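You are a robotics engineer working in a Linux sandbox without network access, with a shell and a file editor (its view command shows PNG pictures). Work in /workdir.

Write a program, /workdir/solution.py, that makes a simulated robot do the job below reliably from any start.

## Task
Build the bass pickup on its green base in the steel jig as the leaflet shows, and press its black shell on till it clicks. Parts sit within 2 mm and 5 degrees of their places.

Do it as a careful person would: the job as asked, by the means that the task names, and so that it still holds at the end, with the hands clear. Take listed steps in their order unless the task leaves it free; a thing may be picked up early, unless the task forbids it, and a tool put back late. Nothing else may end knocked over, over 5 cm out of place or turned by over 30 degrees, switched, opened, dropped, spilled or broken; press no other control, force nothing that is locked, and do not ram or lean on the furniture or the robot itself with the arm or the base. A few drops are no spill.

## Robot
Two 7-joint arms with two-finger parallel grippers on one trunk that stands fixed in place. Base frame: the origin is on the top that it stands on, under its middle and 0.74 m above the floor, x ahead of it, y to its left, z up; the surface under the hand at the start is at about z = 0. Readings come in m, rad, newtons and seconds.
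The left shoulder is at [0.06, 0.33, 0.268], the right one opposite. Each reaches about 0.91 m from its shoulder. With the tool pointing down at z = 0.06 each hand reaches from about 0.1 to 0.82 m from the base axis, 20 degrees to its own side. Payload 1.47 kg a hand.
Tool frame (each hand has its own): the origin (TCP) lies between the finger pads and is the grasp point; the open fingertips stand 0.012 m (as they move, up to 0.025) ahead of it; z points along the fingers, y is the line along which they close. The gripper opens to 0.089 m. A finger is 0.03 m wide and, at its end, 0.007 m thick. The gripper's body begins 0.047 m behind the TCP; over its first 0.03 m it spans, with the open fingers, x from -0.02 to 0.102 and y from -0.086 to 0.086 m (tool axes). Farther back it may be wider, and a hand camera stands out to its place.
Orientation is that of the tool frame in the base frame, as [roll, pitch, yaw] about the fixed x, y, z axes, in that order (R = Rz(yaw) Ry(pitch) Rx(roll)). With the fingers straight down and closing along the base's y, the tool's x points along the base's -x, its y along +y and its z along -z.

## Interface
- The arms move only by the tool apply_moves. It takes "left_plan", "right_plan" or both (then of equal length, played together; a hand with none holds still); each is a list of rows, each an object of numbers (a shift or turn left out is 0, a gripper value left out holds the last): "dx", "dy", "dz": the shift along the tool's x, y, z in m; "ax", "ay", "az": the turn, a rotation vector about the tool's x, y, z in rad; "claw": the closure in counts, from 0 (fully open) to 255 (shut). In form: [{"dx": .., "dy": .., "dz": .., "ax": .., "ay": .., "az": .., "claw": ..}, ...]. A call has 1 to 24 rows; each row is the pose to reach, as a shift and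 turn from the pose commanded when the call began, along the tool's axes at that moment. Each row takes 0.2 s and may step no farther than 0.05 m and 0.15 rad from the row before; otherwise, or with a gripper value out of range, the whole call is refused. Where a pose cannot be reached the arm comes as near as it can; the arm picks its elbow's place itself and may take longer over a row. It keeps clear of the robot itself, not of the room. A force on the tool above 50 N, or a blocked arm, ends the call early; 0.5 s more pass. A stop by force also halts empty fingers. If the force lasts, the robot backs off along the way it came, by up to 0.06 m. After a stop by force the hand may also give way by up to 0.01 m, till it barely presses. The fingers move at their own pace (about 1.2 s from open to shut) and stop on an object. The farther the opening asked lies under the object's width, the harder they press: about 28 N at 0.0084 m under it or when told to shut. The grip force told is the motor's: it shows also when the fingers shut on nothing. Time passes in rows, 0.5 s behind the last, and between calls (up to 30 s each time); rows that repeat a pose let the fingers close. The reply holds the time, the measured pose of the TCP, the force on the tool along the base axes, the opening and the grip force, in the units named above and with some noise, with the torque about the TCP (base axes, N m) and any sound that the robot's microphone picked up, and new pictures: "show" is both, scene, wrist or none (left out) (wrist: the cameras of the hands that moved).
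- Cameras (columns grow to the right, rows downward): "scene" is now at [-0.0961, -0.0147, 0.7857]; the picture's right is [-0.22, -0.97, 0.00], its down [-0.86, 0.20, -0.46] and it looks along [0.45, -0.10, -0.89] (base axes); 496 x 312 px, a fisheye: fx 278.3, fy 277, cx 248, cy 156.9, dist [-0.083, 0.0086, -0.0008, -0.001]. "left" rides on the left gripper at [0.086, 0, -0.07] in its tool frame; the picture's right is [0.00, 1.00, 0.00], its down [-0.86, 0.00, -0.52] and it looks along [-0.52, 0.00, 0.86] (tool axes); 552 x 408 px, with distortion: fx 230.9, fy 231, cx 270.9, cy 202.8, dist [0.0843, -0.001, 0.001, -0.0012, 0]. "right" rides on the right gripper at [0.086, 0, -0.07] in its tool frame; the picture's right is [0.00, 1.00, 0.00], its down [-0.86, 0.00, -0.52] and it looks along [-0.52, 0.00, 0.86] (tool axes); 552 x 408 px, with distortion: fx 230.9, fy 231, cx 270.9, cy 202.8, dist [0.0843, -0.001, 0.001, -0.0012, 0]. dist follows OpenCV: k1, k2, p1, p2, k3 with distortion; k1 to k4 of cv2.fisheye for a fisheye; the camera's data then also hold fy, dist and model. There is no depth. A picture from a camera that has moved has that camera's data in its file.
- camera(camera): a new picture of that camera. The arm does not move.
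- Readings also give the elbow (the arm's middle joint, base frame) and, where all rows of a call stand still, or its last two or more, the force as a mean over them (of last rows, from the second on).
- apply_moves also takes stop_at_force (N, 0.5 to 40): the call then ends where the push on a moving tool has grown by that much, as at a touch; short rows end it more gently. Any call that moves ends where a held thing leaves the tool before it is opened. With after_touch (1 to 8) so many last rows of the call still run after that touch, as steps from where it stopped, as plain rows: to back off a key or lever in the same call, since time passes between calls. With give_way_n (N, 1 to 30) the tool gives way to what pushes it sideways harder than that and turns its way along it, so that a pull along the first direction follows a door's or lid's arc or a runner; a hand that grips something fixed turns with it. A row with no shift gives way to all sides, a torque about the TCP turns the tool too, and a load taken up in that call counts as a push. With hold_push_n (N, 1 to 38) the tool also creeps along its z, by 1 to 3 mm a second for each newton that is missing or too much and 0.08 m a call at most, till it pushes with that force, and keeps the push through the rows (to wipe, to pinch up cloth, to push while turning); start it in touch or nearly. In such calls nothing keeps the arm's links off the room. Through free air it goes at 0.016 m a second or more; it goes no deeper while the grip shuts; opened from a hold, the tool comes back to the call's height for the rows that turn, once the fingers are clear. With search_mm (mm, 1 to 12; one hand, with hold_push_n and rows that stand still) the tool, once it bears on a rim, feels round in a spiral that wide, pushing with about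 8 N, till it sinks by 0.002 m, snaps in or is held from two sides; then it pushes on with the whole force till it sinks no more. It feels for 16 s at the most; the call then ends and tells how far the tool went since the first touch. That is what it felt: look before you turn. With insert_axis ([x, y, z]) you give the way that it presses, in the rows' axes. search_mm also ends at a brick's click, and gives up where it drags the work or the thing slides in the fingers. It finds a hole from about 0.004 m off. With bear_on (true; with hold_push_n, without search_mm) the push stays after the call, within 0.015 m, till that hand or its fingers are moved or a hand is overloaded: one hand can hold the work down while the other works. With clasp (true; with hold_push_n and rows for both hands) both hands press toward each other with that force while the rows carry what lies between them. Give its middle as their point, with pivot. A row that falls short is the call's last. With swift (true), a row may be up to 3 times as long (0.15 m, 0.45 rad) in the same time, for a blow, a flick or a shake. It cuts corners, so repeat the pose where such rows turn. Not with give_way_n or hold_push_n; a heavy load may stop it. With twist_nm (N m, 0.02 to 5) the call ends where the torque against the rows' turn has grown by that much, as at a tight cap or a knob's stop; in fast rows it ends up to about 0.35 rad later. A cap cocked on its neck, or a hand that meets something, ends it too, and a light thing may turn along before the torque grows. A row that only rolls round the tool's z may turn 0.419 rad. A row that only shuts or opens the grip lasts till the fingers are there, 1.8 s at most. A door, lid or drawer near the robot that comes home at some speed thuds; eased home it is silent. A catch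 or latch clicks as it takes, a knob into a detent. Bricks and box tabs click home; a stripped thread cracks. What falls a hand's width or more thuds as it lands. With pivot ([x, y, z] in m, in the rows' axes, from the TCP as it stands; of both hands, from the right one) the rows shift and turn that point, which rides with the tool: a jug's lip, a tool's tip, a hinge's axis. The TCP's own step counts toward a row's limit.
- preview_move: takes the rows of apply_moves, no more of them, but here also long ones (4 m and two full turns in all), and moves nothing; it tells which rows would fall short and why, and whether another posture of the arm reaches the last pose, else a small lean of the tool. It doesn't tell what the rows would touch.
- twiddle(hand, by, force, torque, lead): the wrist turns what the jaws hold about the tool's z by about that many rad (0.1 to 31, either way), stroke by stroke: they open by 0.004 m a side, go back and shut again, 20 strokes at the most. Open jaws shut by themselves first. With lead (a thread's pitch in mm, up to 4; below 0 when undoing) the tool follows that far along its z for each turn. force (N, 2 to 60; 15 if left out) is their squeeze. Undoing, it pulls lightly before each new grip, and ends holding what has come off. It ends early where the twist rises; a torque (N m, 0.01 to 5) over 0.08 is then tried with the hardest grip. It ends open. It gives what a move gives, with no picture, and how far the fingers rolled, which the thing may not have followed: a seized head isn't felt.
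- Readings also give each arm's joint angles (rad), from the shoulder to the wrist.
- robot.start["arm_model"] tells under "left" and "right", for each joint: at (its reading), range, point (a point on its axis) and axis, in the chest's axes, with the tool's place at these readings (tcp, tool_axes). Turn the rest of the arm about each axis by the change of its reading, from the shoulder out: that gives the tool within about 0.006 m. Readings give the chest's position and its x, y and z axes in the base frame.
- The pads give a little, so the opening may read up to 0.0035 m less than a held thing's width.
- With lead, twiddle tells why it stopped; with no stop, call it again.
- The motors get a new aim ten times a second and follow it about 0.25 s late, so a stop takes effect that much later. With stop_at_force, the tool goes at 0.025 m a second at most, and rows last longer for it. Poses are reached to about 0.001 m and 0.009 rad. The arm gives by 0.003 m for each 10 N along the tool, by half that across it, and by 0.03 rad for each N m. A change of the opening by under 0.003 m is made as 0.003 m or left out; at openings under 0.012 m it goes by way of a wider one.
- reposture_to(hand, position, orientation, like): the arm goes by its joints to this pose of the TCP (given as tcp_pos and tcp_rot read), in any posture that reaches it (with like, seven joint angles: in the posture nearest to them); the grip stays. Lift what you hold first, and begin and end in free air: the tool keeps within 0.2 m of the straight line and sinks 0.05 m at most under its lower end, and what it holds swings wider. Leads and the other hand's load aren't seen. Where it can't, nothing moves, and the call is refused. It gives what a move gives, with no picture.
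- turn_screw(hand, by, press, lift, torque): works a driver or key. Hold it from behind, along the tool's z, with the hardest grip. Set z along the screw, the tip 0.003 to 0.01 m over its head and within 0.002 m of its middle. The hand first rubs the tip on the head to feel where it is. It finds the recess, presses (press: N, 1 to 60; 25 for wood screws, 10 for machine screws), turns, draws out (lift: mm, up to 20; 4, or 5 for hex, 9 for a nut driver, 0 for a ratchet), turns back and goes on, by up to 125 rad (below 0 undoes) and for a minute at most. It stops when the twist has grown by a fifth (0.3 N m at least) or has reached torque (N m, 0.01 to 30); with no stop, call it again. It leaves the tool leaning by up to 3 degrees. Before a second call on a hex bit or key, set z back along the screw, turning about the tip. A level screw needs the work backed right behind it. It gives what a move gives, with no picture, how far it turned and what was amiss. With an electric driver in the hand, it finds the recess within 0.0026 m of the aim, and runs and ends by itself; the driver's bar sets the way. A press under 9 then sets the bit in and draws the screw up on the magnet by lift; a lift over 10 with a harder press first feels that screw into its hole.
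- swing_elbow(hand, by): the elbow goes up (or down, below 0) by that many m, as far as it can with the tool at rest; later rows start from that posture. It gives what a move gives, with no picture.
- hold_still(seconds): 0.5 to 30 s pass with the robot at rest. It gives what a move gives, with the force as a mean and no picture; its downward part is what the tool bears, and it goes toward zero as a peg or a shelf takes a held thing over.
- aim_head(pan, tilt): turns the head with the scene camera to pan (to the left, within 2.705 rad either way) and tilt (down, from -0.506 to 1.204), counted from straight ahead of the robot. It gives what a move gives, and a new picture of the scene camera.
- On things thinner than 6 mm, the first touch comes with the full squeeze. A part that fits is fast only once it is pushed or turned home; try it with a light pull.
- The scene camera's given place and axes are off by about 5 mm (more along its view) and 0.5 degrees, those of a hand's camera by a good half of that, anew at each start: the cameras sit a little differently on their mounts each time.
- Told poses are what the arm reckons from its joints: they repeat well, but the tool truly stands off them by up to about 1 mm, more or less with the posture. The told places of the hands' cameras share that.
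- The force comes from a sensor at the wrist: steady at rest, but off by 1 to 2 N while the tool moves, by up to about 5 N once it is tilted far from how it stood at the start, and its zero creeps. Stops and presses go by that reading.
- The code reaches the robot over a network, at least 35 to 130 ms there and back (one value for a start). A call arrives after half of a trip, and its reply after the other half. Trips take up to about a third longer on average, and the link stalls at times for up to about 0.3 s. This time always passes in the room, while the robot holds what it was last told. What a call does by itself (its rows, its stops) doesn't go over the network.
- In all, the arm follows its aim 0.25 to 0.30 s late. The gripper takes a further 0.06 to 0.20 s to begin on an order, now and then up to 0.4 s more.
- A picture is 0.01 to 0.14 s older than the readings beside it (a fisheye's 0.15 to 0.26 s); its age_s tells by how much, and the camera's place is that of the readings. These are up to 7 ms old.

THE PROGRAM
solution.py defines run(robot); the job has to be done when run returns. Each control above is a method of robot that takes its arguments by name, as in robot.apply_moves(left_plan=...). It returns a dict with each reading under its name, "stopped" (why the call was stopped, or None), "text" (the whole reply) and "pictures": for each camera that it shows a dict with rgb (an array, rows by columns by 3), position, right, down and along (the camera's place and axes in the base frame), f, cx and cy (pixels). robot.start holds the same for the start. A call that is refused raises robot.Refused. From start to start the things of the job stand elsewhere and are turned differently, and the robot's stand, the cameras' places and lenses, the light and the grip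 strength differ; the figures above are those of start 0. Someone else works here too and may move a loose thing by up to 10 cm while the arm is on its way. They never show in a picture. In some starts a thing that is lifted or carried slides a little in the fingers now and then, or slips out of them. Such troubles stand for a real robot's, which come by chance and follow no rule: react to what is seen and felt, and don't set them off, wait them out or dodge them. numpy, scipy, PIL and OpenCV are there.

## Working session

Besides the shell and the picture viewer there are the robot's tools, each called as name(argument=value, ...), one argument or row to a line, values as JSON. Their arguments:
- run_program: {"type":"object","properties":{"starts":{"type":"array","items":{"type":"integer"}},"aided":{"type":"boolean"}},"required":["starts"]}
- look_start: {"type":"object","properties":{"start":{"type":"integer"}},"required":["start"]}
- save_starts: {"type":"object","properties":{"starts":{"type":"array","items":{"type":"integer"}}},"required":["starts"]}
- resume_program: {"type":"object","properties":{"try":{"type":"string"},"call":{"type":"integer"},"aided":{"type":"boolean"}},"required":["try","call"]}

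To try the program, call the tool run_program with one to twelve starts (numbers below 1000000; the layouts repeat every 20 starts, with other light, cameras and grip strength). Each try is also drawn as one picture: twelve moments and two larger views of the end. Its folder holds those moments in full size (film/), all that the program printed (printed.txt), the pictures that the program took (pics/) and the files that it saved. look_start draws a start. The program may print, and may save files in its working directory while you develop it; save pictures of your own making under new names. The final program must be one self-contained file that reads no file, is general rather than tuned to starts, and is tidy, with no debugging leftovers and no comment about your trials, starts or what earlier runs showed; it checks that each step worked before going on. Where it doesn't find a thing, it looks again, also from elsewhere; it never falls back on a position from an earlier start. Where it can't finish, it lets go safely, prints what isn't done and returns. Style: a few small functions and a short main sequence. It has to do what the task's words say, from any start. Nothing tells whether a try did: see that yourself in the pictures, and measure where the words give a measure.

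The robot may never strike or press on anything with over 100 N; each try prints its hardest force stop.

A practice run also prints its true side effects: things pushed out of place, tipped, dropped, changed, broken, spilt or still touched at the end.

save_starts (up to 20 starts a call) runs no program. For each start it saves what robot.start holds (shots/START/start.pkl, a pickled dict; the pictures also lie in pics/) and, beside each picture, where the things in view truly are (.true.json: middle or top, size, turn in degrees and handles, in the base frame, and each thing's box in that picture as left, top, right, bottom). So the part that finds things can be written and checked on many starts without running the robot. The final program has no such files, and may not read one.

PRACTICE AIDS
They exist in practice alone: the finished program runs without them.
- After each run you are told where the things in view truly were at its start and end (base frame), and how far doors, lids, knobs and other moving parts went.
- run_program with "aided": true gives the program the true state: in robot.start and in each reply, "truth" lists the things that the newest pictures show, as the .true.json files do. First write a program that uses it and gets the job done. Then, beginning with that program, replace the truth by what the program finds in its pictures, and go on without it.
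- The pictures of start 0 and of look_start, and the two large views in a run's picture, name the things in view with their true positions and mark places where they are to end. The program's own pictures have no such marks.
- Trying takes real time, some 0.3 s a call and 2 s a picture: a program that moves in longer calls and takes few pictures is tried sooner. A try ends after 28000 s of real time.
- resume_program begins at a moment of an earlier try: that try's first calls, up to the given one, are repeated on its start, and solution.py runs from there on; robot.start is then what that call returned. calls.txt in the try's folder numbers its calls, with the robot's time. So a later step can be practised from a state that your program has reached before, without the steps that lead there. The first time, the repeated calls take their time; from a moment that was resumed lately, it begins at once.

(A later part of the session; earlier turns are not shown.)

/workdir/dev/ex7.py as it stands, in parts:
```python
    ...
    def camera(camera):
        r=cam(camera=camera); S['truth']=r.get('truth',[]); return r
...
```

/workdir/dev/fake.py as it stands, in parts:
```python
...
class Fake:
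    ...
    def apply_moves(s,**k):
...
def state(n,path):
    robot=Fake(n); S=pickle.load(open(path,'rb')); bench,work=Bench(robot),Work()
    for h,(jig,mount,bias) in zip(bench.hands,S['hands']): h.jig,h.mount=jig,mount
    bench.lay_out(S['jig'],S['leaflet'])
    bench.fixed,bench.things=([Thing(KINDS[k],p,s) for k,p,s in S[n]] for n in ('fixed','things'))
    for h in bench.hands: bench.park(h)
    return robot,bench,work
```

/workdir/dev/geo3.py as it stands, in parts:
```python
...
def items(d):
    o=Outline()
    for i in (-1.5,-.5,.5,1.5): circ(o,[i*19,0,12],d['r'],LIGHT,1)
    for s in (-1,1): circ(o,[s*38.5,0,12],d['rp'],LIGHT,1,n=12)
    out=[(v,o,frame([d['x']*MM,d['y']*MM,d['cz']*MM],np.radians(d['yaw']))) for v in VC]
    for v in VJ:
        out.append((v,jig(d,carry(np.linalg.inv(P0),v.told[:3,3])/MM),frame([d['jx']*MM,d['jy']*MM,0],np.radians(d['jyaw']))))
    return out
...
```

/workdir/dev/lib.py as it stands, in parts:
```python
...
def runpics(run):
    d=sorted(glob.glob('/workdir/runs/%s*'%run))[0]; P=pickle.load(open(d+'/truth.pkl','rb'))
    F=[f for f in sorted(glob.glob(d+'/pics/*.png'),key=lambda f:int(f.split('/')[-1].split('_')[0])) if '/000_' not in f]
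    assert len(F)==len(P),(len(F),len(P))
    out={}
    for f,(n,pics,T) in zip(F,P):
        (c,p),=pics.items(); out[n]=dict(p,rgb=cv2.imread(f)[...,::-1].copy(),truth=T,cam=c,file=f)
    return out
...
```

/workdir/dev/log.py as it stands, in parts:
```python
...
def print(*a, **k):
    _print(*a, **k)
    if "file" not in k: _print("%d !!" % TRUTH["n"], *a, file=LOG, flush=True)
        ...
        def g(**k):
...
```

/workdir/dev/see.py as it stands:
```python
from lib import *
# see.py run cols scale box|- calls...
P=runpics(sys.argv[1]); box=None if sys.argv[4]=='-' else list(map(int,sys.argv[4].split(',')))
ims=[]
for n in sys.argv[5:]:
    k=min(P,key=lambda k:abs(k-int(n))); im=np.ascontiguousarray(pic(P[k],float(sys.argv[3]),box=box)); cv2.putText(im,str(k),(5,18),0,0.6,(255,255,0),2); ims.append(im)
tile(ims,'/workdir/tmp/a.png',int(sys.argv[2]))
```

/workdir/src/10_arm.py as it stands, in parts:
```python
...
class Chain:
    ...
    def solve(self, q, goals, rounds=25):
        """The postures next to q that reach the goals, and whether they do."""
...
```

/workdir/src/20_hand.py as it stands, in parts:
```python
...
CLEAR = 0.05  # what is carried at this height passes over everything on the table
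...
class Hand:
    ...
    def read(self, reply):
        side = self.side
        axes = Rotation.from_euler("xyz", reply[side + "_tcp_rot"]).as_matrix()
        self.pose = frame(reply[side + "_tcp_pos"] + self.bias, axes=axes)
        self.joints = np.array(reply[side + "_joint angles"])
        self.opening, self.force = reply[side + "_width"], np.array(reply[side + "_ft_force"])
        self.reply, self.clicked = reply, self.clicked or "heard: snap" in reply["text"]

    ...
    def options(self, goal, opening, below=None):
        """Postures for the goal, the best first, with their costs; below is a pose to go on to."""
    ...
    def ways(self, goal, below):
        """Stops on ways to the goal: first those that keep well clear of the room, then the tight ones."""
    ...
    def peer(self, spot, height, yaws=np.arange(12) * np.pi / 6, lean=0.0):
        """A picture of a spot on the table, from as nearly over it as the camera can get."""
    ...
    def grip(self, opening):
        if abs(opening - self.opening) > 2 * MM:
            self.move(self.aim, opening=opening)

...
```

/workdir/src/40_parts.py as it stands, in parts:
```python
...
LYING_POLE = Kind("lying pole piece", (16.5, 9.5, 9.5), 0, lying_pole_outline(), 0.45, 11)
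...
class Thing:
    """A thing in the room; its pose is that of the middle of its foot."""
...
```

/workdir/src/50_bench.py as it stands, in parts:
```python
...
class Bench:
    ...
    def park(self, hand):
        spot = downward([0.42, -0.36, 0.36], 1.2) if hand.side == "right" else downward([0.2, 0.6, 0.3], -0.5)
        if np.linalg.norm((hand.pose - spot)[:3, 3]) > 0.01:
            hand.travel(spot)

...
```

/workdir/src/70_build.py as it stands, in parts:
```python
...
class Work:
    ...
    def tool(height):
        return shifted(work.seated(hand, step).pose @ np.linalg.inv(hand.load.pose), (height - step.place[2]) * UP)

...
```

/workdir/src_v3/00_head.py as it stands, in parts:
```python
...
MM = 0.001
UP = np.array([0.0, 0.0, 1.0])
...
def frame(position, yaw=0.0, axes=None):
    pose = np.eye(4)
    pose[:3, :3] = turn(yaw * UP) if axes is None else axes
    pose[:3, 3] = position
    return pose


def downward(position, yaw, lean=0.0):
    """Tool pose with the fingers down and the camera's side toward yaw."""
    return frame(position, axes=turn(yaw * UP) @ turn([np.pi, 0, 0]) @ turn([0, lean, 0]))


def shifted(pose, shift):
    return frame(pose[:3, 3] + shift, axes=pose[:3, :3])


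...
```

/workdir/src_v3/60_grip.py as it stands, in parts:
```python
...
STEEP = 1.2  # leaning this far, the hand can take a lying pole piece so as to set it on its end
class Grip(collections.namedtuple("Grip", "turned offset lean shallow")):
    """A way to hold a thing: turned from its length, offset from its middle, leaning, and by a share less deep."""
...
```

```bash
cd /workdir/dev; sed -n '519,526p' ../runs/032_start43/calls.txt | tr '\n' ';'; python see.py 032_start43 3 1.7 120,100,430,380 520 527 529 531 542 555; python - <<'E'
from lib import *
P=runpics('032_start43')
for k in P:
    if k>=518: print(k,[(t['name'][-5:],t['centre'],t['yaw'],t['tilt']) for t in P[k]['truth'] if 'shell' in t['name'] or 'base' in t['name']])
E
```

```text
519 881.3 s apply_moves;520 881.3 s camera;521 883.6 s apply_moves;522 895.4 s apply_moves;523 896.4 s apply_moves;524 897.8 s apply_moves;525 899.5 s reposture_to;526 900.9 s apply_moves;518 [('shell', [0.24, -0.009, 0.062], 90.0, 0), (' base', [0.241, -0.01, 0.023], -90.0, 0)]
520 [('shell', [0.24, -0.01, 0.053], 90.0, 0), (' base', [0.241, -0.01, 0.023], -90.0, 0)]
527 [('shell', [0.233, -0.01, 0.028], 93.0, 3), (' base', [0.232, -0.01, 0.024], -88.0, 3)]
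529 [('shell', [0.233, -0.01, 0.028], 93.0, 3), (' base', [0.232, -0.01, 0.024], -88.0, 3)]
531 [('shell', [0.233, -0.01, 0.028], 93.0, 3), (' base', [0.232, -0.01, 0.024], -88.0, 3)]
542 [('shell', [0.233, -0.01, 0.028], 93.0, 3), (' base', [0.232, -0.01, 0.024], -88.0, 3)]
546 [('shell', [0.241, -0.01, 0.026], 91.0, 0), (' base', [0.241, -0.01, 0.023], -90.0, 0)]
547 [('shell', [0.241, -0.01, 0.026], 91.0, 0), (' base', [0.241, -0.01, 0.023], -90.0, 0)]
548 [('shell', [0.241, -0.01, 0.026], 91.0, 0), (' base', [0.241, -0.01, 0.023], -90.0, 0)]
551 [('shell', [0.241, -0.01, 0.026], 91.0, 0), (' base', [0.241, -0.01, 0.023], -90.0, 0)]
553 [('shell', [0.241, -0.01, 0.026], 91.0, 0), (' base', [0.241, -0.01, 0.023], -90.0, 0)]
555 [('shell', [0.241, -0.01, 0.026], 91.0, 0)]
```

View /workdir/tmp/a.png

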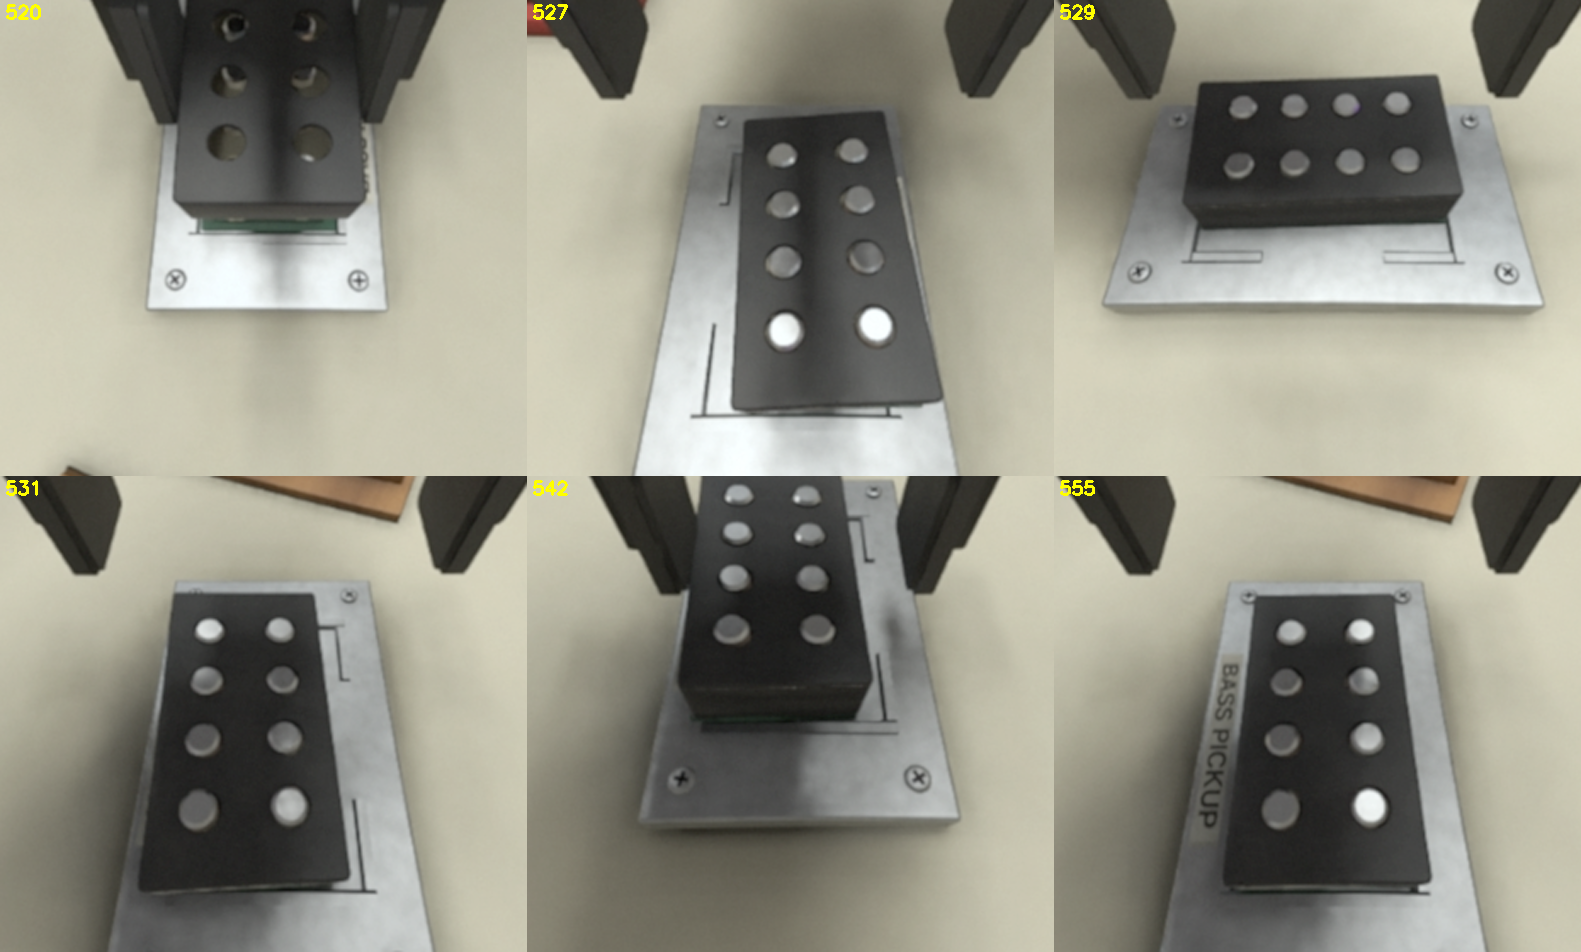

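```bash
cd /workdir; python - <<'E'
import glob,re,collections
import numpy as np
R=collections.defaultdict(list)
for f in sorted(glob.glob('runs/0[23][0-9]_*/log.txt')):
    if int(f.split('/')[-2][:3])<26: continue
    T={int(l.split()[0]):float(l.split()[1]) for l in open(f.replace('log.txt','calls.txt')) if l.split()[0].isdigit()}
    kind=None; L=open(f).read().split('\n')
    for i,l in enumerate(L):
        w=l.split()
        if len(w)>3 and w[1]=='STEP': kind=w[3]
        if len(w)>3 and w[1]=='pick': lean=w[-1]; side=[x for x in w if x in('left','right')][0]
        if len(w)>3 and w[1]=='miss': miss=l.split('TRUE')[-1][:22]
        if len(w)>3 and w[1]=='in': zin=w[2]
        if len(w)>3 and w[1]=='search':
            n=int(w[0]); off=np.array(l.split('[')[1].split(']')[0].split(),float)
            R[kind].append((np.hypot(*off),f.split('/')[-2],side[0],lean,miss,zin,w[2],off,round(T.get(n,0)-T.get(n-1,0),1),l.split(']')[-1][28:70]))
for r in R['shell']: print(*r[1:])
for k,v in R.items(): print(k,len(v),np.percentile([r[0] for r in v],[50,90,100]).round(1),np.percentile([r[8] for r in v],[50,90,100]))
E
```

```text
Traceback (most recent call last):
  File "<stdin>", line 6, in <module>
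FileNotFoundError: [Errno 2] No such file or directory: 'runs/026_start0/calls.txt'
```

```bash
cd /workdir; cat > dev/srch.py <<'E'
import glob,re,collections,os,sys
import numpy as np
R=collections.defaultdict(list)
for f in sorted(glob.glob('/workdir/runs/0[2-9][0-9]_*/log.txt')):
    if int(f.split('/')[-2][:3])<int(sys.argv[1]) or not os.path.exists(f.replace('log.txt','calls.txt')): continue
    T={int(l.split()[0]):float(l.split()[1]) for l in open(f.replace('log.txt','calls.txt')) if l.split()[0].isdigit()}
    kind=None; L=open(f).read().split('\n')
    for i,l in enumerate(L):
        w=l.split()
        if len(w)>3 and w[1]=='STEP': kind=w[3]
        if len(w)>3 and w[1]=='pick': lean=w[-1]; side=[x for x in w if x in('left','right')][0]
        if len(w)>3 and w[1]=='miss': miss=l.split('TRUE')[-1][:22]
        if len(w)>3 and w[1]=='in': zin=w[2]
        if len(w)>3 and w[1]=='search':
            n=int(w[0]); off=np.array(l.split('[')[1].split(']')[0].split(),float)
            R[kind].append((np.hypot(*off),f.split('/')[-2],side[0],lean,miss,zin,w[2],off,round(T.get(n,0)-T.get(n-1,0),1),l.split(']')[-1][28:70]))
for r in R['shell']: print(*r[1:])
for k,v in R.items(): print(k,len(v),np.percentile([r[0] for r in v],[50,90,100]).round(1),np.percentile([r[8] for r in v],[50,90,100]))
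E
python dev/srch.py 26
```

```text
029_start16 l 0  [0.4 0.8 26.4] yaw -0 32.64 15.34 [0.9 1.6] 7.9 ): it sank and bears again, or is
029_start4 r 0  [1.7 0.1 25.9] yaw 0  33.12 32.73 [ 3.1 -1.4] 17.2 
029_start4 r 0  [1.4 0.3 26.9] yaw 0  33.72 32.82 [ 0.8 -2. ] 17.2 
029_start4 r 0  [1.4 0.2 25.9] yaw 0  33.38 32.88 [-0.8  0.7] 17.2 
029_start4 r 0  [1.4 -0.1 25.9] yaw 0 33.28 33.09 [ 2.9 -2.2] 8.5 d): it sank and bears again, or i
029_start4 r 0  [1.1 -0.0 26.9] yaw 0 33.40 32.83 [-0.2 -0.3] 17.2 
029_start4 r 0  [1.4 -0.3 26.9] yaw 0 33.22 33.11 [3.3 0. ] 8.3 d): it sank and bears again, or i
029_start4 r 0  [1.5 -0.0 26.9] yaw 0 33.29 32.79 [-1.7 -3.2] 17.1 
029_start4 r 0  [1.7 -0.1 26.9] yaw 0 33.06 33.08 [2.9 0.2] 8.4 d): it sank and bears again, or i
029_start4 r 0  [1.4 0.8 24.9] yaw 0  36.93 32.55 [-0.4 -1.9] 17.5 
029_start4 r 0  [1.9 0.1 25.9] yaw 0  33.44 32.92 [2.  0.1] 17.2 
029_start4 r 0  [0.9 0.1 25.9] yaw 0  33.56 33.26 [ 1.7 -1.7] 17.2 
029_start4 r 0  [2.6 -0.6 27.9] yaw 0 36.96 32.67 [-1.4  1.1] 12.0 d): it sank and bears again, or i
029_start4 r 0  [1.4 -0.2 26.9] yaw 0 32.84 32.59 [-0.8  0.1] 17.2 
029_start4 r 0  [1.7 -0.4 25.9] yaw 0 32.84 32.52 [ 0.8 -3.7] 17.1 
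029_start4 r 0  [0.8 -0.1 25.9] yaw 0 33.10 32.40 [3.4 0.7] 17.2 
029_start4 r 0  [1.6 0.2 26.9] yaw 0  37.16 32.71 [-1.2  1.4] 15.2 d): it sank and bears again, or i
029_start4 r 0  [2.6 -0.5 26.9] yaw 0 32.45 32.66 [0.2 0.9] 17.2 
029_start4 r 0  [1.4 -0.4 25.9] yaw 0 33.40 32.89 [0.6 1.2] 9.1 d): it sank and bears again, or i
030_start21 r -0.25  [2.6 -1.0 27.2] yaw - 31.58 15.48 [ 0.1 -2.5] 10.2 d): it sank and bears again, or i
030_start22 r 0  [1.2 0.9 26.6] yaw -0 32.20 14.89 [-0.8  0.3] 18.2 
030_start23 r -0.25  [0.5 0.6 26.5] yaw 0  31.65 15.06 [-1.8 -2.6] 15.1 d): it sank and bears again, or i
030_start25 r 0  [1.1 0.5 27.1] yaw 0  32.58 15.07 [ 0.2 -1.7] 11.5 d): it sank and bears again, or i
030_start28 r 0  [0.2 -1.1 25.9] yaw - 32.63 15.82 [-1.8 -0.5] 10.0 d): it sank and bears again, or i
030_start35 r 0  [0.0 -0.4 27.5] yaw - 32.16 14.94 [-1.4 -1.8] 9.7 d): it sank and bears again, or i
030_start39 l 0  [-4.1 0.0 26.6] yaw 0 33.33 15.73 [-4.6  0.8] 9.2 ): it sank and bears again, or is
031_start20 r 0  [-0.7 0.6 26.0] yaw 0 32.18 15.87 [ 1.8 -1.2] 10.0 d): it sank and bears again, or i
031_start26 r 0  [1.4 -0.0 26.4] yaw - 32.74 15.73 [-0.5 -1.3] 6.2 d): it sank and bears again, or i
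031_start27 r 0  [-0.8 1.4 24.6] yaw 0 33.89 16.99 [-0.1  0.6] 3.3 d): it sank and bears again, or i
031_start31 l 0  [1.8 0.1 26.0] yaw 0  33.22 16.04 [-0.7 -0.7] 5.7 ): it sank and bears again, or is
031_start33 r 0  [0.6 0.3 26.5] yaw 0  32.68 15.57 [ 0.2 -1.4] 8.6 d): it sank and bears again, or i
032_start23 r -0.25  [1.1 0.7 27.7] yaw -0 32.32 15.26 [-0.1 -2.8] 10.2 d): it sank and bears again, or i
032_start43 r 0.25  [-0.1 1.4 26.3] yaw - 31.63 8.87 [-6.6 -1.7] 11.8 
032_start45 r 0  [1.5 0.6 27.1] yaw 0  32.37 15.97 [ 1.2 -1.5] 8.9 d): it sank and bears again, or i
032_start55 r 0  [3.9 1.2 26.3] yaw 0  31.23 14.49 [ 1.  -3.3] 18.1 d): it sank and bears again, or i
032_start57 r 0  [0.3 -0.5 25.9] yaw - 32.52 15.72 [-1.  -0.2] 4.9 d): it sank and bears again, or i
032_start59 l 0  [1.2 -1.3 25.4] yaw - 16.73 15.54 [-0.3 -0.1] 17.2 
keeper 41 [1.3 2.3 5.1] [11.5 17.2 17.4]
pole 52 [2.5 3.5 4. ] [ 7.95 17.69 18.  ]
ferrite 2 [4.  4.6 4.7] [16.6  17.08 17.2 ]
shell 37 [1.9 3.6 6.8] [11.8 17.2 18.2]
coil 4 [1.4 1.9 2.1] [10.65 17.48 17.6 ]
```

```bash
cd /workdir; cat > solution.py <<'E'
import numpy as np
from scipy.spatial.transform import Rotation
def run(robot):
    s=robot.start; R=Rotation.from_euler('xyz',s['right_tcp_rot']).as_matrix(); p0=np.array(s['right_tcp_pos'])
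    r=robot.hold_still(seconds=1); print(r['right_ft_force'],r['right_torque'],r['right_width'],r['right_grip_force'])
    r=robot.apply_moves(right_plan=[{}]*3,hold_push_n=8,search_mm=3,insert_axis=(-R[2]).tolist())
    print(r['text'][:900]); print((np.array(r['right_tcp_pos'])-p0)*1000)
    r=robot.camera(camera='right'); print([(t['name'],t['centre'],t['tilt']) for t in r['truth'] if 'shell' in t['name'] or 'base' in t['name']])
E
```

```text
(no output)
```

resume_program(
  try="runs/032_start43",
  call=521,
  aided=true,
)

```text
start 43: the program ran to its end; ended at 897 s after 3 calls; force stops 0; side effects: bp base is still touched; bp cover is still touched; picture: runs/033_start43/film.png
truly, at the start (base frame, m): ferrite bar middle [0.195, 0.208, 0.018], turned -112.0 degrees; keeper bar middle [0.247, 0.187, 0.018], turned -112.0 degrees; keeper bar middle [0.298, 0.167, 0.018], turned -112.0 degrees; pickup coil middle [0.096, -0.152, 0.006], turned -82.0 degrees; pickup coil middle [0.342, 0.04, 0.006], turned -132.0 degrees; pole piece middle [0.34, -0.107, 0.008], turned 85.0 degrees; pole piece middle [0.334, -0.056, 0.008], turned -114.0 degrees; pole piece middle [0.527, -0.186, 0.008], turned -15.0 degrees; pole piece middle [0.434, -0.223, 0.008], turned -159.0 degrees; pole piece middle [0.435, -0.356, 0.008], turned 177.0 degrees; pole piece middle [0.531, -0.258, 0.008], turned -1.0 degrees; pickup shell middle [0.259, -0.294, 0.011], turned -108.0 degrees; leaflet middle [0.563, 0.056, 0.133], turned -95.0 degrees; pickup base middle [0.241, -0.01, 0.023], turned -90.0 degrees; pole stand middle [0.366, -0.21, 0.006], turned -90.0 degrees; ribbed board middle [0.247, 0.187, 0.007], turned -112.0 degrees
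truly, at the end (base frame, m): pickup coil middle [0.22, -0.01, 0.03], turned 91.0 degrees; pickup coil middle [0.244, -0.01, 0.029], turned -89.0 degrees; pole piece middle [0.22, -0.001, 0.032], turned -45.0 degrees; pole piece middle [0.22, -0.02, 0.032], turned 165.0 degrees; pole piece middle [0.244, -0.019, 0.031], turned -13.0 degrees; pole piece middle [0.244, 0.0, 0.031], turned -64.0 degrees; pole piece middle [0.22, -0.039, 0.032], turned 165.0 degrees; pole piece middle [0.219, 0.018, 0.032], turned 72.0 degrees; pole piece middle [0.243, 0.019, 0.031], turned -93.0 degrees; pole piece middle [0.245, -0.038, 0.031], turned 137.0 degrees; pickup shell middle [0.232, -0.01, 0.027], turned 92.0 degrees; pickup base middle [0.231, -0.01, 0.024], turned -89.0 degrees; ribbed board middle [0.247, 0.187, 0.007], turned -112.0 degrees; pole stand middle [0.366, -0.21, 0.006], turned -90.0 degrees; leaflet middle [0.563, 0.056, 0.133], turned -95.0 degrees; scrap tray middle [0.316, 0.41, 0.014], turned -90.0 degrees
[0.6, 0.2, 0.2] [-0.06, 0.03, 0.03] 0.0519 26.9
t: 896.7
left_tcp_pos: [0.2003, 0.6008, 0.3004]
left_tcp_rot: [-3.14, -0.002, -0.504]
left_ft_force: [0.4, -0.5, 0.2]
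left_mean force: [0.61, -0.3, 0.25]
left_torque: [0.05, 0.08, -0.01]
left_width: 0.016
left_grip_force: 0.1
left_joint angles: [-1.058, -0.602, -0.026, 2.374, -0.014, 1.368, -1.581]
left_elbow: [-0.0009, 0.2241, 0.539]
right_tcp_pos: [0.2327, -0.0076, 0.0412]
right_tcp_rot: [-3.068, -0.379, 1.576]
right_ft_force: [-5.3, -7.9, 22.7]
right_mean force: [-0.23, -0.24, 6.59]
right_torque: [-0.1, 0.23, 0.04]
right_width: 0.0519
right_grip_force: 27.9
right_joint angles: [2.618, -0.129, -1.529, 2.768, 0.96, 0.141, -1.457]
right_elbow: [0.117, -0.3019, 0.5591]
right joints allow a turn about the tool's z of: [4.712, -3.316]
the right tool went since the first touch: [-0.0079, 0.0005, -0.0245]
chest position: [-0.0002, 0.0001, 0.2677]
chest axes: [[1.0, 0.0, 0.0002], [0.0, 1.0, 0.
[ -8.6   0.6 -25.8]
[('pickup shell', [0.232, -0.01, 0.027], 3), ('pickup base', [0.231, -0.01, 0.024], 3)]
```

```bash
cd /workdir/dev; cat > sing.py <<'E'
from fake import *
def sigma(ch,q):
    links=ch.links(q); tool=links[:,7]@ch.tool
    axes=np.einsum("njab,jb->nja",links[:,:7,:3,:3],ch.axes); points=np.einsum("njab,jb->nja",links[:,:7,:3,:3],ch.points)+links[:,:7,:3,3]
    rates=np.concatenate([np.cross(axes,tool[:,None,:3,3]-points),axes*0.3],2)
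    return np.linalg.svd(rates,compute_uv=False)[:,-1]
if __name__=='__main__':
    robot,bench,work=state(3,sorted(glob.glob('/workdir/runs/032_start43/state_*'))[0]); R,L=bench.hands
    print(R.chain.limits.T); print(sigma(R.chain,np.array([[2.618,-0.129,-1.529,2.768,0.96,0.141,-1.457]])))
    for h in (R,L):
      for x,y in ((.191,-.01),(.241,-.01),(.291,.04),(.291,-.06)):
        for lean in (0,.25,-.25):
            pose=downward([x,y,.045],np.pi/2*h.sense,lean); q,c,g=h.options(shifted(pose,.04*UP),.05,pose); low=h.chain.solve(q,pose,8)[0]; s=sigma(h.chain,low)
            print(h.side[0],x,y,lean,low[0].round(2),'sig %.3f cost %.1f | best sig %.3f cost %.1f'%(s[0],c[0],s.max(),c[s.argmax()]),low[s.argmax()].round(1))
E
python sing.py
```

```text
[[-3.054 -2.025 -3.054 -0.052 -3.054 -1.658 -3.054]
 [ 3.054  2.059  3.054  3.159  3.054  3.107  3.054]]
[0.018]
r 0.191 -0.01 0 [ 1.18 -0.02 -0.    2.7   0.    0.47 -0.39] sig 0.091 cost 0.2 | best sig 0.091 cost 0.2 [ 1.2 -0.  -0.   2.7  0.   0.5 -0.4]
r 0.191 -0.01 0.25 [ 1.82 -0.1  -0.64  2.88  0.28  0.12 -0.67] sig 0.025 cost 0.3 | best sig 0.045 cost 1.9 [-2.9  0.1 -2.1  2.8  0.9  0.2 -1.1]
r 0.191 -0.01 -0.25 [ 0.73  0.12  0.49  2.48 -0.2   0.8  -0.19] sig 0.112 cost 0.3 | best sig 0.141 cost 0.3 [ 1.2  0.1  0.1  2.5 -0.1  0.8 -0.2]
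r 0.241 -0.01 0 [ 1.06  0.04 -0.    2.62  0.    0.48 -0.51] sig 0.093 cost 0.2 | best sig 0.093 cost 0.2 [ 1.1  0.  -0.   2.6  0.   0.5 -0.5]
r 0.241 -0.01 0.25 [ 1.82 -0.02 -0.73  2.77  0.55  0.19 -1.02] sig 0.026 cost 0.4 | best sig 0.045 cost 1.2 [-2.6  0.  -2.6  2.8  0.6  0.2 -1.1]
r 0.241 -0.01 -0.25 [ 1.12  0.16 -0.01  2.41 -0.15  0.8  -0.34] sig 0.137 cost 0.3 | best sig 0.139 cost 0.3 [ 1.   0.2  0.1  2.4 -0.2  0.8 -0.3]
r 0.291 0.04 0 [ 1.01  0.22  0.    2.37  0.    0.55 -0.56] sig 0.107 cost 0.2 | best sig 0.107 cost 0.2 [ 1.   0.2  0.   2.4  0.   0.6 -0.6]
r 0.291 0.04 0.25 [-0.01  0.28  0.92  2.55 -0.26  0.24 -0.46] sig 0.054 cost 0.4 | best sig 0.063 cost 1.1 [-1.2 -0.3  2.2  2.5  1.   0.4 -1.4]
r 0.291 0.04 -0.25 [ 1.48  0.37 -0.43  2.16  0.04  0.87 -0.54] sig 0.121 cost 0.3 | best sig 0.129 cost 0.3 [ 1.   0.3  0.1  2.2 -0.2  0.9 -0.4]
r 0.291 -0.06 0 [ 0.86  0.   -0.    2.66  0.    0.48 -0.71] sig 0.091 cost 0.1 | best sig 0.091 cost 0.1 [ 0.9  0.  -0.   2.7  0.   0.5 -0.7]
r 0.291 -0.06 0.25 [ 1.67 -0.07 -0.81  2.79  0.51  0.24 -1.21] sig 0.029 cost 0.4 | best sig 0.055 cost 0.8 [ 0.3 -0.   0.6  2.8  0.7  0.3 -1.4]
r 0.291 -0.06 -0.25 [ 0.44  0.13  0.49  2.47 -0.3   0.78 -0.4 ] sig 0.110 cost 0.3 | best sig 0.135 cost 0.3 [ 0.8  0.1  0.1  2.5 -0.2  0.8 -0.5]
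l 0.191 -0.01 0 [ 1.2   0.03 -0.    2.63 -0.    0.48 -0.37] sig 0.092 cost 0.3 | best sig 0.092 cost 0.3 [ 1.2  0.  -0.   2.6 -0.   0.5 -0.4]
l 0.191 -0.01 0.25 [ 1.9  -0.04 -0.66  2.81  0.43  0.14 -0.76] sig 0.023 cost 0.5 | best sig 0.039 cost 1.2 [-2.4  0.  -2.6  2.8  0.6  0.2 -0.9]
l 0.191 -0.01 -0.25 [ 1.19  0.16  0.05  2.41 -0.12  0.81 -0.24] sig 0.139 cost 0.5 | best sig 0.139 cost 0.5 [ 1.2  0.2  0.   2.4 -0.1  0.8 -0.2]
l 0.241 -0.01 0 [ 0.68  0.09  0.4   2.56 -0.07  0.5  -0.43] sig 0.086 cost 0.3 | best sig 0.095 cost 0.3 [ 1.1  0.1 -0.   2.6 -0.   0.5 -0.5]
l 0.241 -0.01 0.25 [ 2.23  0.08 -1.08  2.69  0.77  0.25 -1.15] sig 0.024 cost 0.6 | best sig 0.044 cost 0.7 [ 0.9  0.   0.3  2.7  0.5  0.2 -1. ]
l 0.241 -0.01 -0.25 [ 1.14  0.21 -0.01  2.35 -0.14  0.82 -0.33] sig 0.136 cost 0.5 | best sig 0.137 cost 0.5 [ 1.1  0.2  0.1  2.3 -0.2  0.8 -0.3]
l 0.291 0.04 0 [ 0.9   0.05 -0.    2.61 -0.    0.49 -0.67] sig 0.093 cost 0.3 | best sig 0.093 cost 0.3 [ 0.9  0.  -0.   2.6 -0.   0.5 -0.7]
l 0.291 0.04 0.25 [ 2.19 -0.01 -1.28  2.73  0.61  0.26 -1.24] sig 0.011 cost 0.5 | best sig 0.052 cost 0.8 [ 0.5 -0.   0.4  2.7  0.6  0.3 -1.3]
l 0.291 0.04 -0.25 [ 0.88  0.16  0.08  2.42 -0.22  0.78 -0.43] sig 0.137 cost 0.5 | best sig 0.138 cost 0.5 [ 0.8  0.2  0.2  2.4 -0.2  0.8 -0.4]
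l 0.291 -0.06 0 [ 1.04  0.26 -0.    2.31 -0.    0.57 -0.54] sig 0.112 cost 0.3 | best sig 0.112 cost 0.3 [ 1.   0.3 -0.   2.3 -0.   0.6 -0.5]
l 0.291 -0.06 0.25 [ 0.1   0.31  0.84  2.49 -0.3   0.25 -0.4 ] sig 0.061 cost 0.3 | best sig 0.072 cost 1.3 [-1.2 -0.4  2.2  2.4  1.   0.5 -1.3]
l 0.291 -0.06 -0.25 [ 1.44  0.41 -0.37  2.08  0.03  0.9  -0.51] sig 0.121 cost 0.4 | best sig 0.126 cost 0.5 [ 1.   0.4  0.1  2.1 -0.2  0.9 -0.4]
```

```bash
cd /workdir; awk '$1>=536 && $1<=800' runs/032_start27/log.txt | grep -E 'pick|REFUSED|STOP' | cut -c1-130 | uniq -c | head -40; cd dev; cat > steep.py <<'E'
from fake import *
from sing import sigma
import time
robot,bench,work=state(7,sorted(glob.glob('/workdir/runs/032_start27/state_*'),key=lambda f:int(f.split('_')[-1][:-4]))[12]); R,L=bench.hands
for h,x,y,yaw in ((R,160,-83,3),(R,161,90,321),(R,161,141,9),(R,161,141,189),(L,160,141,3),(L,160,-107,3),(L,161,-8,51),(L,160,15,51),(L,186,-10,321),(R,312,-336,141)):
    t=Thing(LYING_POLE,frame([x*MM,y*MM,0],np.radians(yaw))); g=Grip(0,0,STEEP,0); pose=g.pose(t); bench.park(h.other); bench.park(h); h.peer(t.pose[:3,3],0.15); h.grip(.02)
    q,c,gap=h.options(shifted(pose,CLEAR*UP),.021,pose); t0=time.time(); w=next(h.ways(shifted(pose,CLEAR*UP),pose),None)
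    print(h.side,x,y,yaw,len(q),q[:1].round(2),c[:1],gap[:1],sigma(h.chain,q[:1]),None if w is None else len(w),round(time.time()-t0,1))
E
python steep.py
```

```text
      1 541 pick lying pole piece right <159.5 -83.3 0.0|0.0 0.0 3.0> 0.64 0.00 0 0 1.20
      2 542   REFUSED reposture_to it found no way there; nothing moved
      1 545 pick lying pole piece right <159.5 -83.3 0.0|0.0 0.0 3.0> 0.64 0.00 0 0 0
      7 546   REFUSED reposture_to it found no way there; nothing moved
      1 564 pick lying pole piece right <161.0 90.2 0.0|0.0 0.0 141.0> 0.74 180.00 0 0 1.20
      1 565 pick lying pole piece right <161.0 90.2 0.0|0.0 0.0 141.0> 0.74 0.00 0 0 0
      1 582 pick lying pole piece right <161.0 141.7 0.0|0.0 0.0 9.0> 0.53 0.00 0 0 1.20
      1 583 pick lying pole piece right <161.0 141.7 0.0|0.0 0.0 9.0> 0.53 180.00 0 0 1.20
      1 612 pick lying pole piece left <159.7 140.8 0.0|0.0 0.0 3.0> 0.67 0.00 0 0 1.20
      3 624   REFUSED reposture_to it found no way there; nothing moved
      1 634 pick pole piece left <159.5 91.7 0.0|0.0 0.0 0.0> 0.73 135.00 0 0 0
      1 675 pick lying pole piece left <184.4 69.2 0.0|0.0 0.0 51.0> 0.69 0.00 0 0 0
      1 693 pick lying pole piece left <159.5 -106.8 0.0|0.0 0.0 3.0> 0.73 0.00 0 0 1.20
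      1 694 pick lying pole piece left <159.5 -106.8 0.0|0.0 0.0 3.0> 0.73 0.00 0 0 0
      1 711 pick lying pole piece left <161.0 -8.3 0.0|0.0 0.0 51.0> 0.56 0.00 0 0 1.20
      1 712 pick lying pole piece left <161.0 -8.3 0.0|0.0 0.0 51.0> 0.56 0.00 0 0 0
      1 729 pick lying pole piece left <159.5 15.2 0.0|0.0 0.0 51.0> 0.58 0.00 0 0 1.20
      1 730 pick lying pole piece left <159.5 15.2 0.0|0.0 0.0 51.0> 0.58 0.00 0 0 0
      1 747 pick lying pole piece left <186.0 -9.8 0.0|0.0 0.0 141.0> 0.70 180.00 0 0 1.20
      8 749   REFUSED reposture_to it found no way there; nothing moved
      1 749 pick lying pole piece left <186.0 -9.8 0.0|0.0 0.0 141.0> 0.70 180.00 0 0 0
      1 782 pick lying pole piece right <312.7 -335.8 0.0|0.0 0.0 141.0> 0.67 0.00 0 0 1.20
right 160 -83 3 30 [[ 0.51 -0.98  1.9   2.85 -0.03  0.76  2.15]] [3.845] [0.007] [0.11] 2 0.2
right 161 90 321 22 [[ 2.45  1.16 -0.95  1.59 -0.04  1.56  2.19]] [2.792] [0.016] [0.103] None 2.3
right 161 141 9 13 [[ 2.69  0.79 -0.91  2.19 -0.83  0.85  2.43]] [4.837] [0.003] [0.115] None 2.1
right 161 141 189 52 [[ 0.33  1.23  0.95  1.43  0.06  1.56 -2.13]] [2.262] [0.021] [0.09] 6 0.5
left 160 141 3 29 [[ 0.65 -0.86  1.88  2.91 -0.    0.91  2.25]] [2.339] [0.021] [0.088] 3 0.6
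left 160 -107 3 24 [[-0.16 -1.23  1.96  2.17 -0.01  0.87  1.93]] [2.857] [0.016] [0.128] None 2.0
left 161 -8 51 6 [[ 2.48  1.04 -0.95  1.81  0.01  1.59  2.3 ]] [3.92] [0.004] [0.117] None 1.2
left 160 15 51 6 [[ 2.53  0.98 -0.94  1.92 -0.01  1.55  2.33]] [4.647] [-0.003] [0.121] 4 1.0
left 186 -10 321 19 [[ 0.33 -1.36  2.08  3.08  0.02 -0.31  1.95]] [6.083] [-0.002] [0.082] 2 1.2
right 312 -336 141 14 [[ 0.45  0.86 -0.89  1.98  0.62  1.96  2.89]] [3.519] [0.02] [0.129] 2 0.4
```

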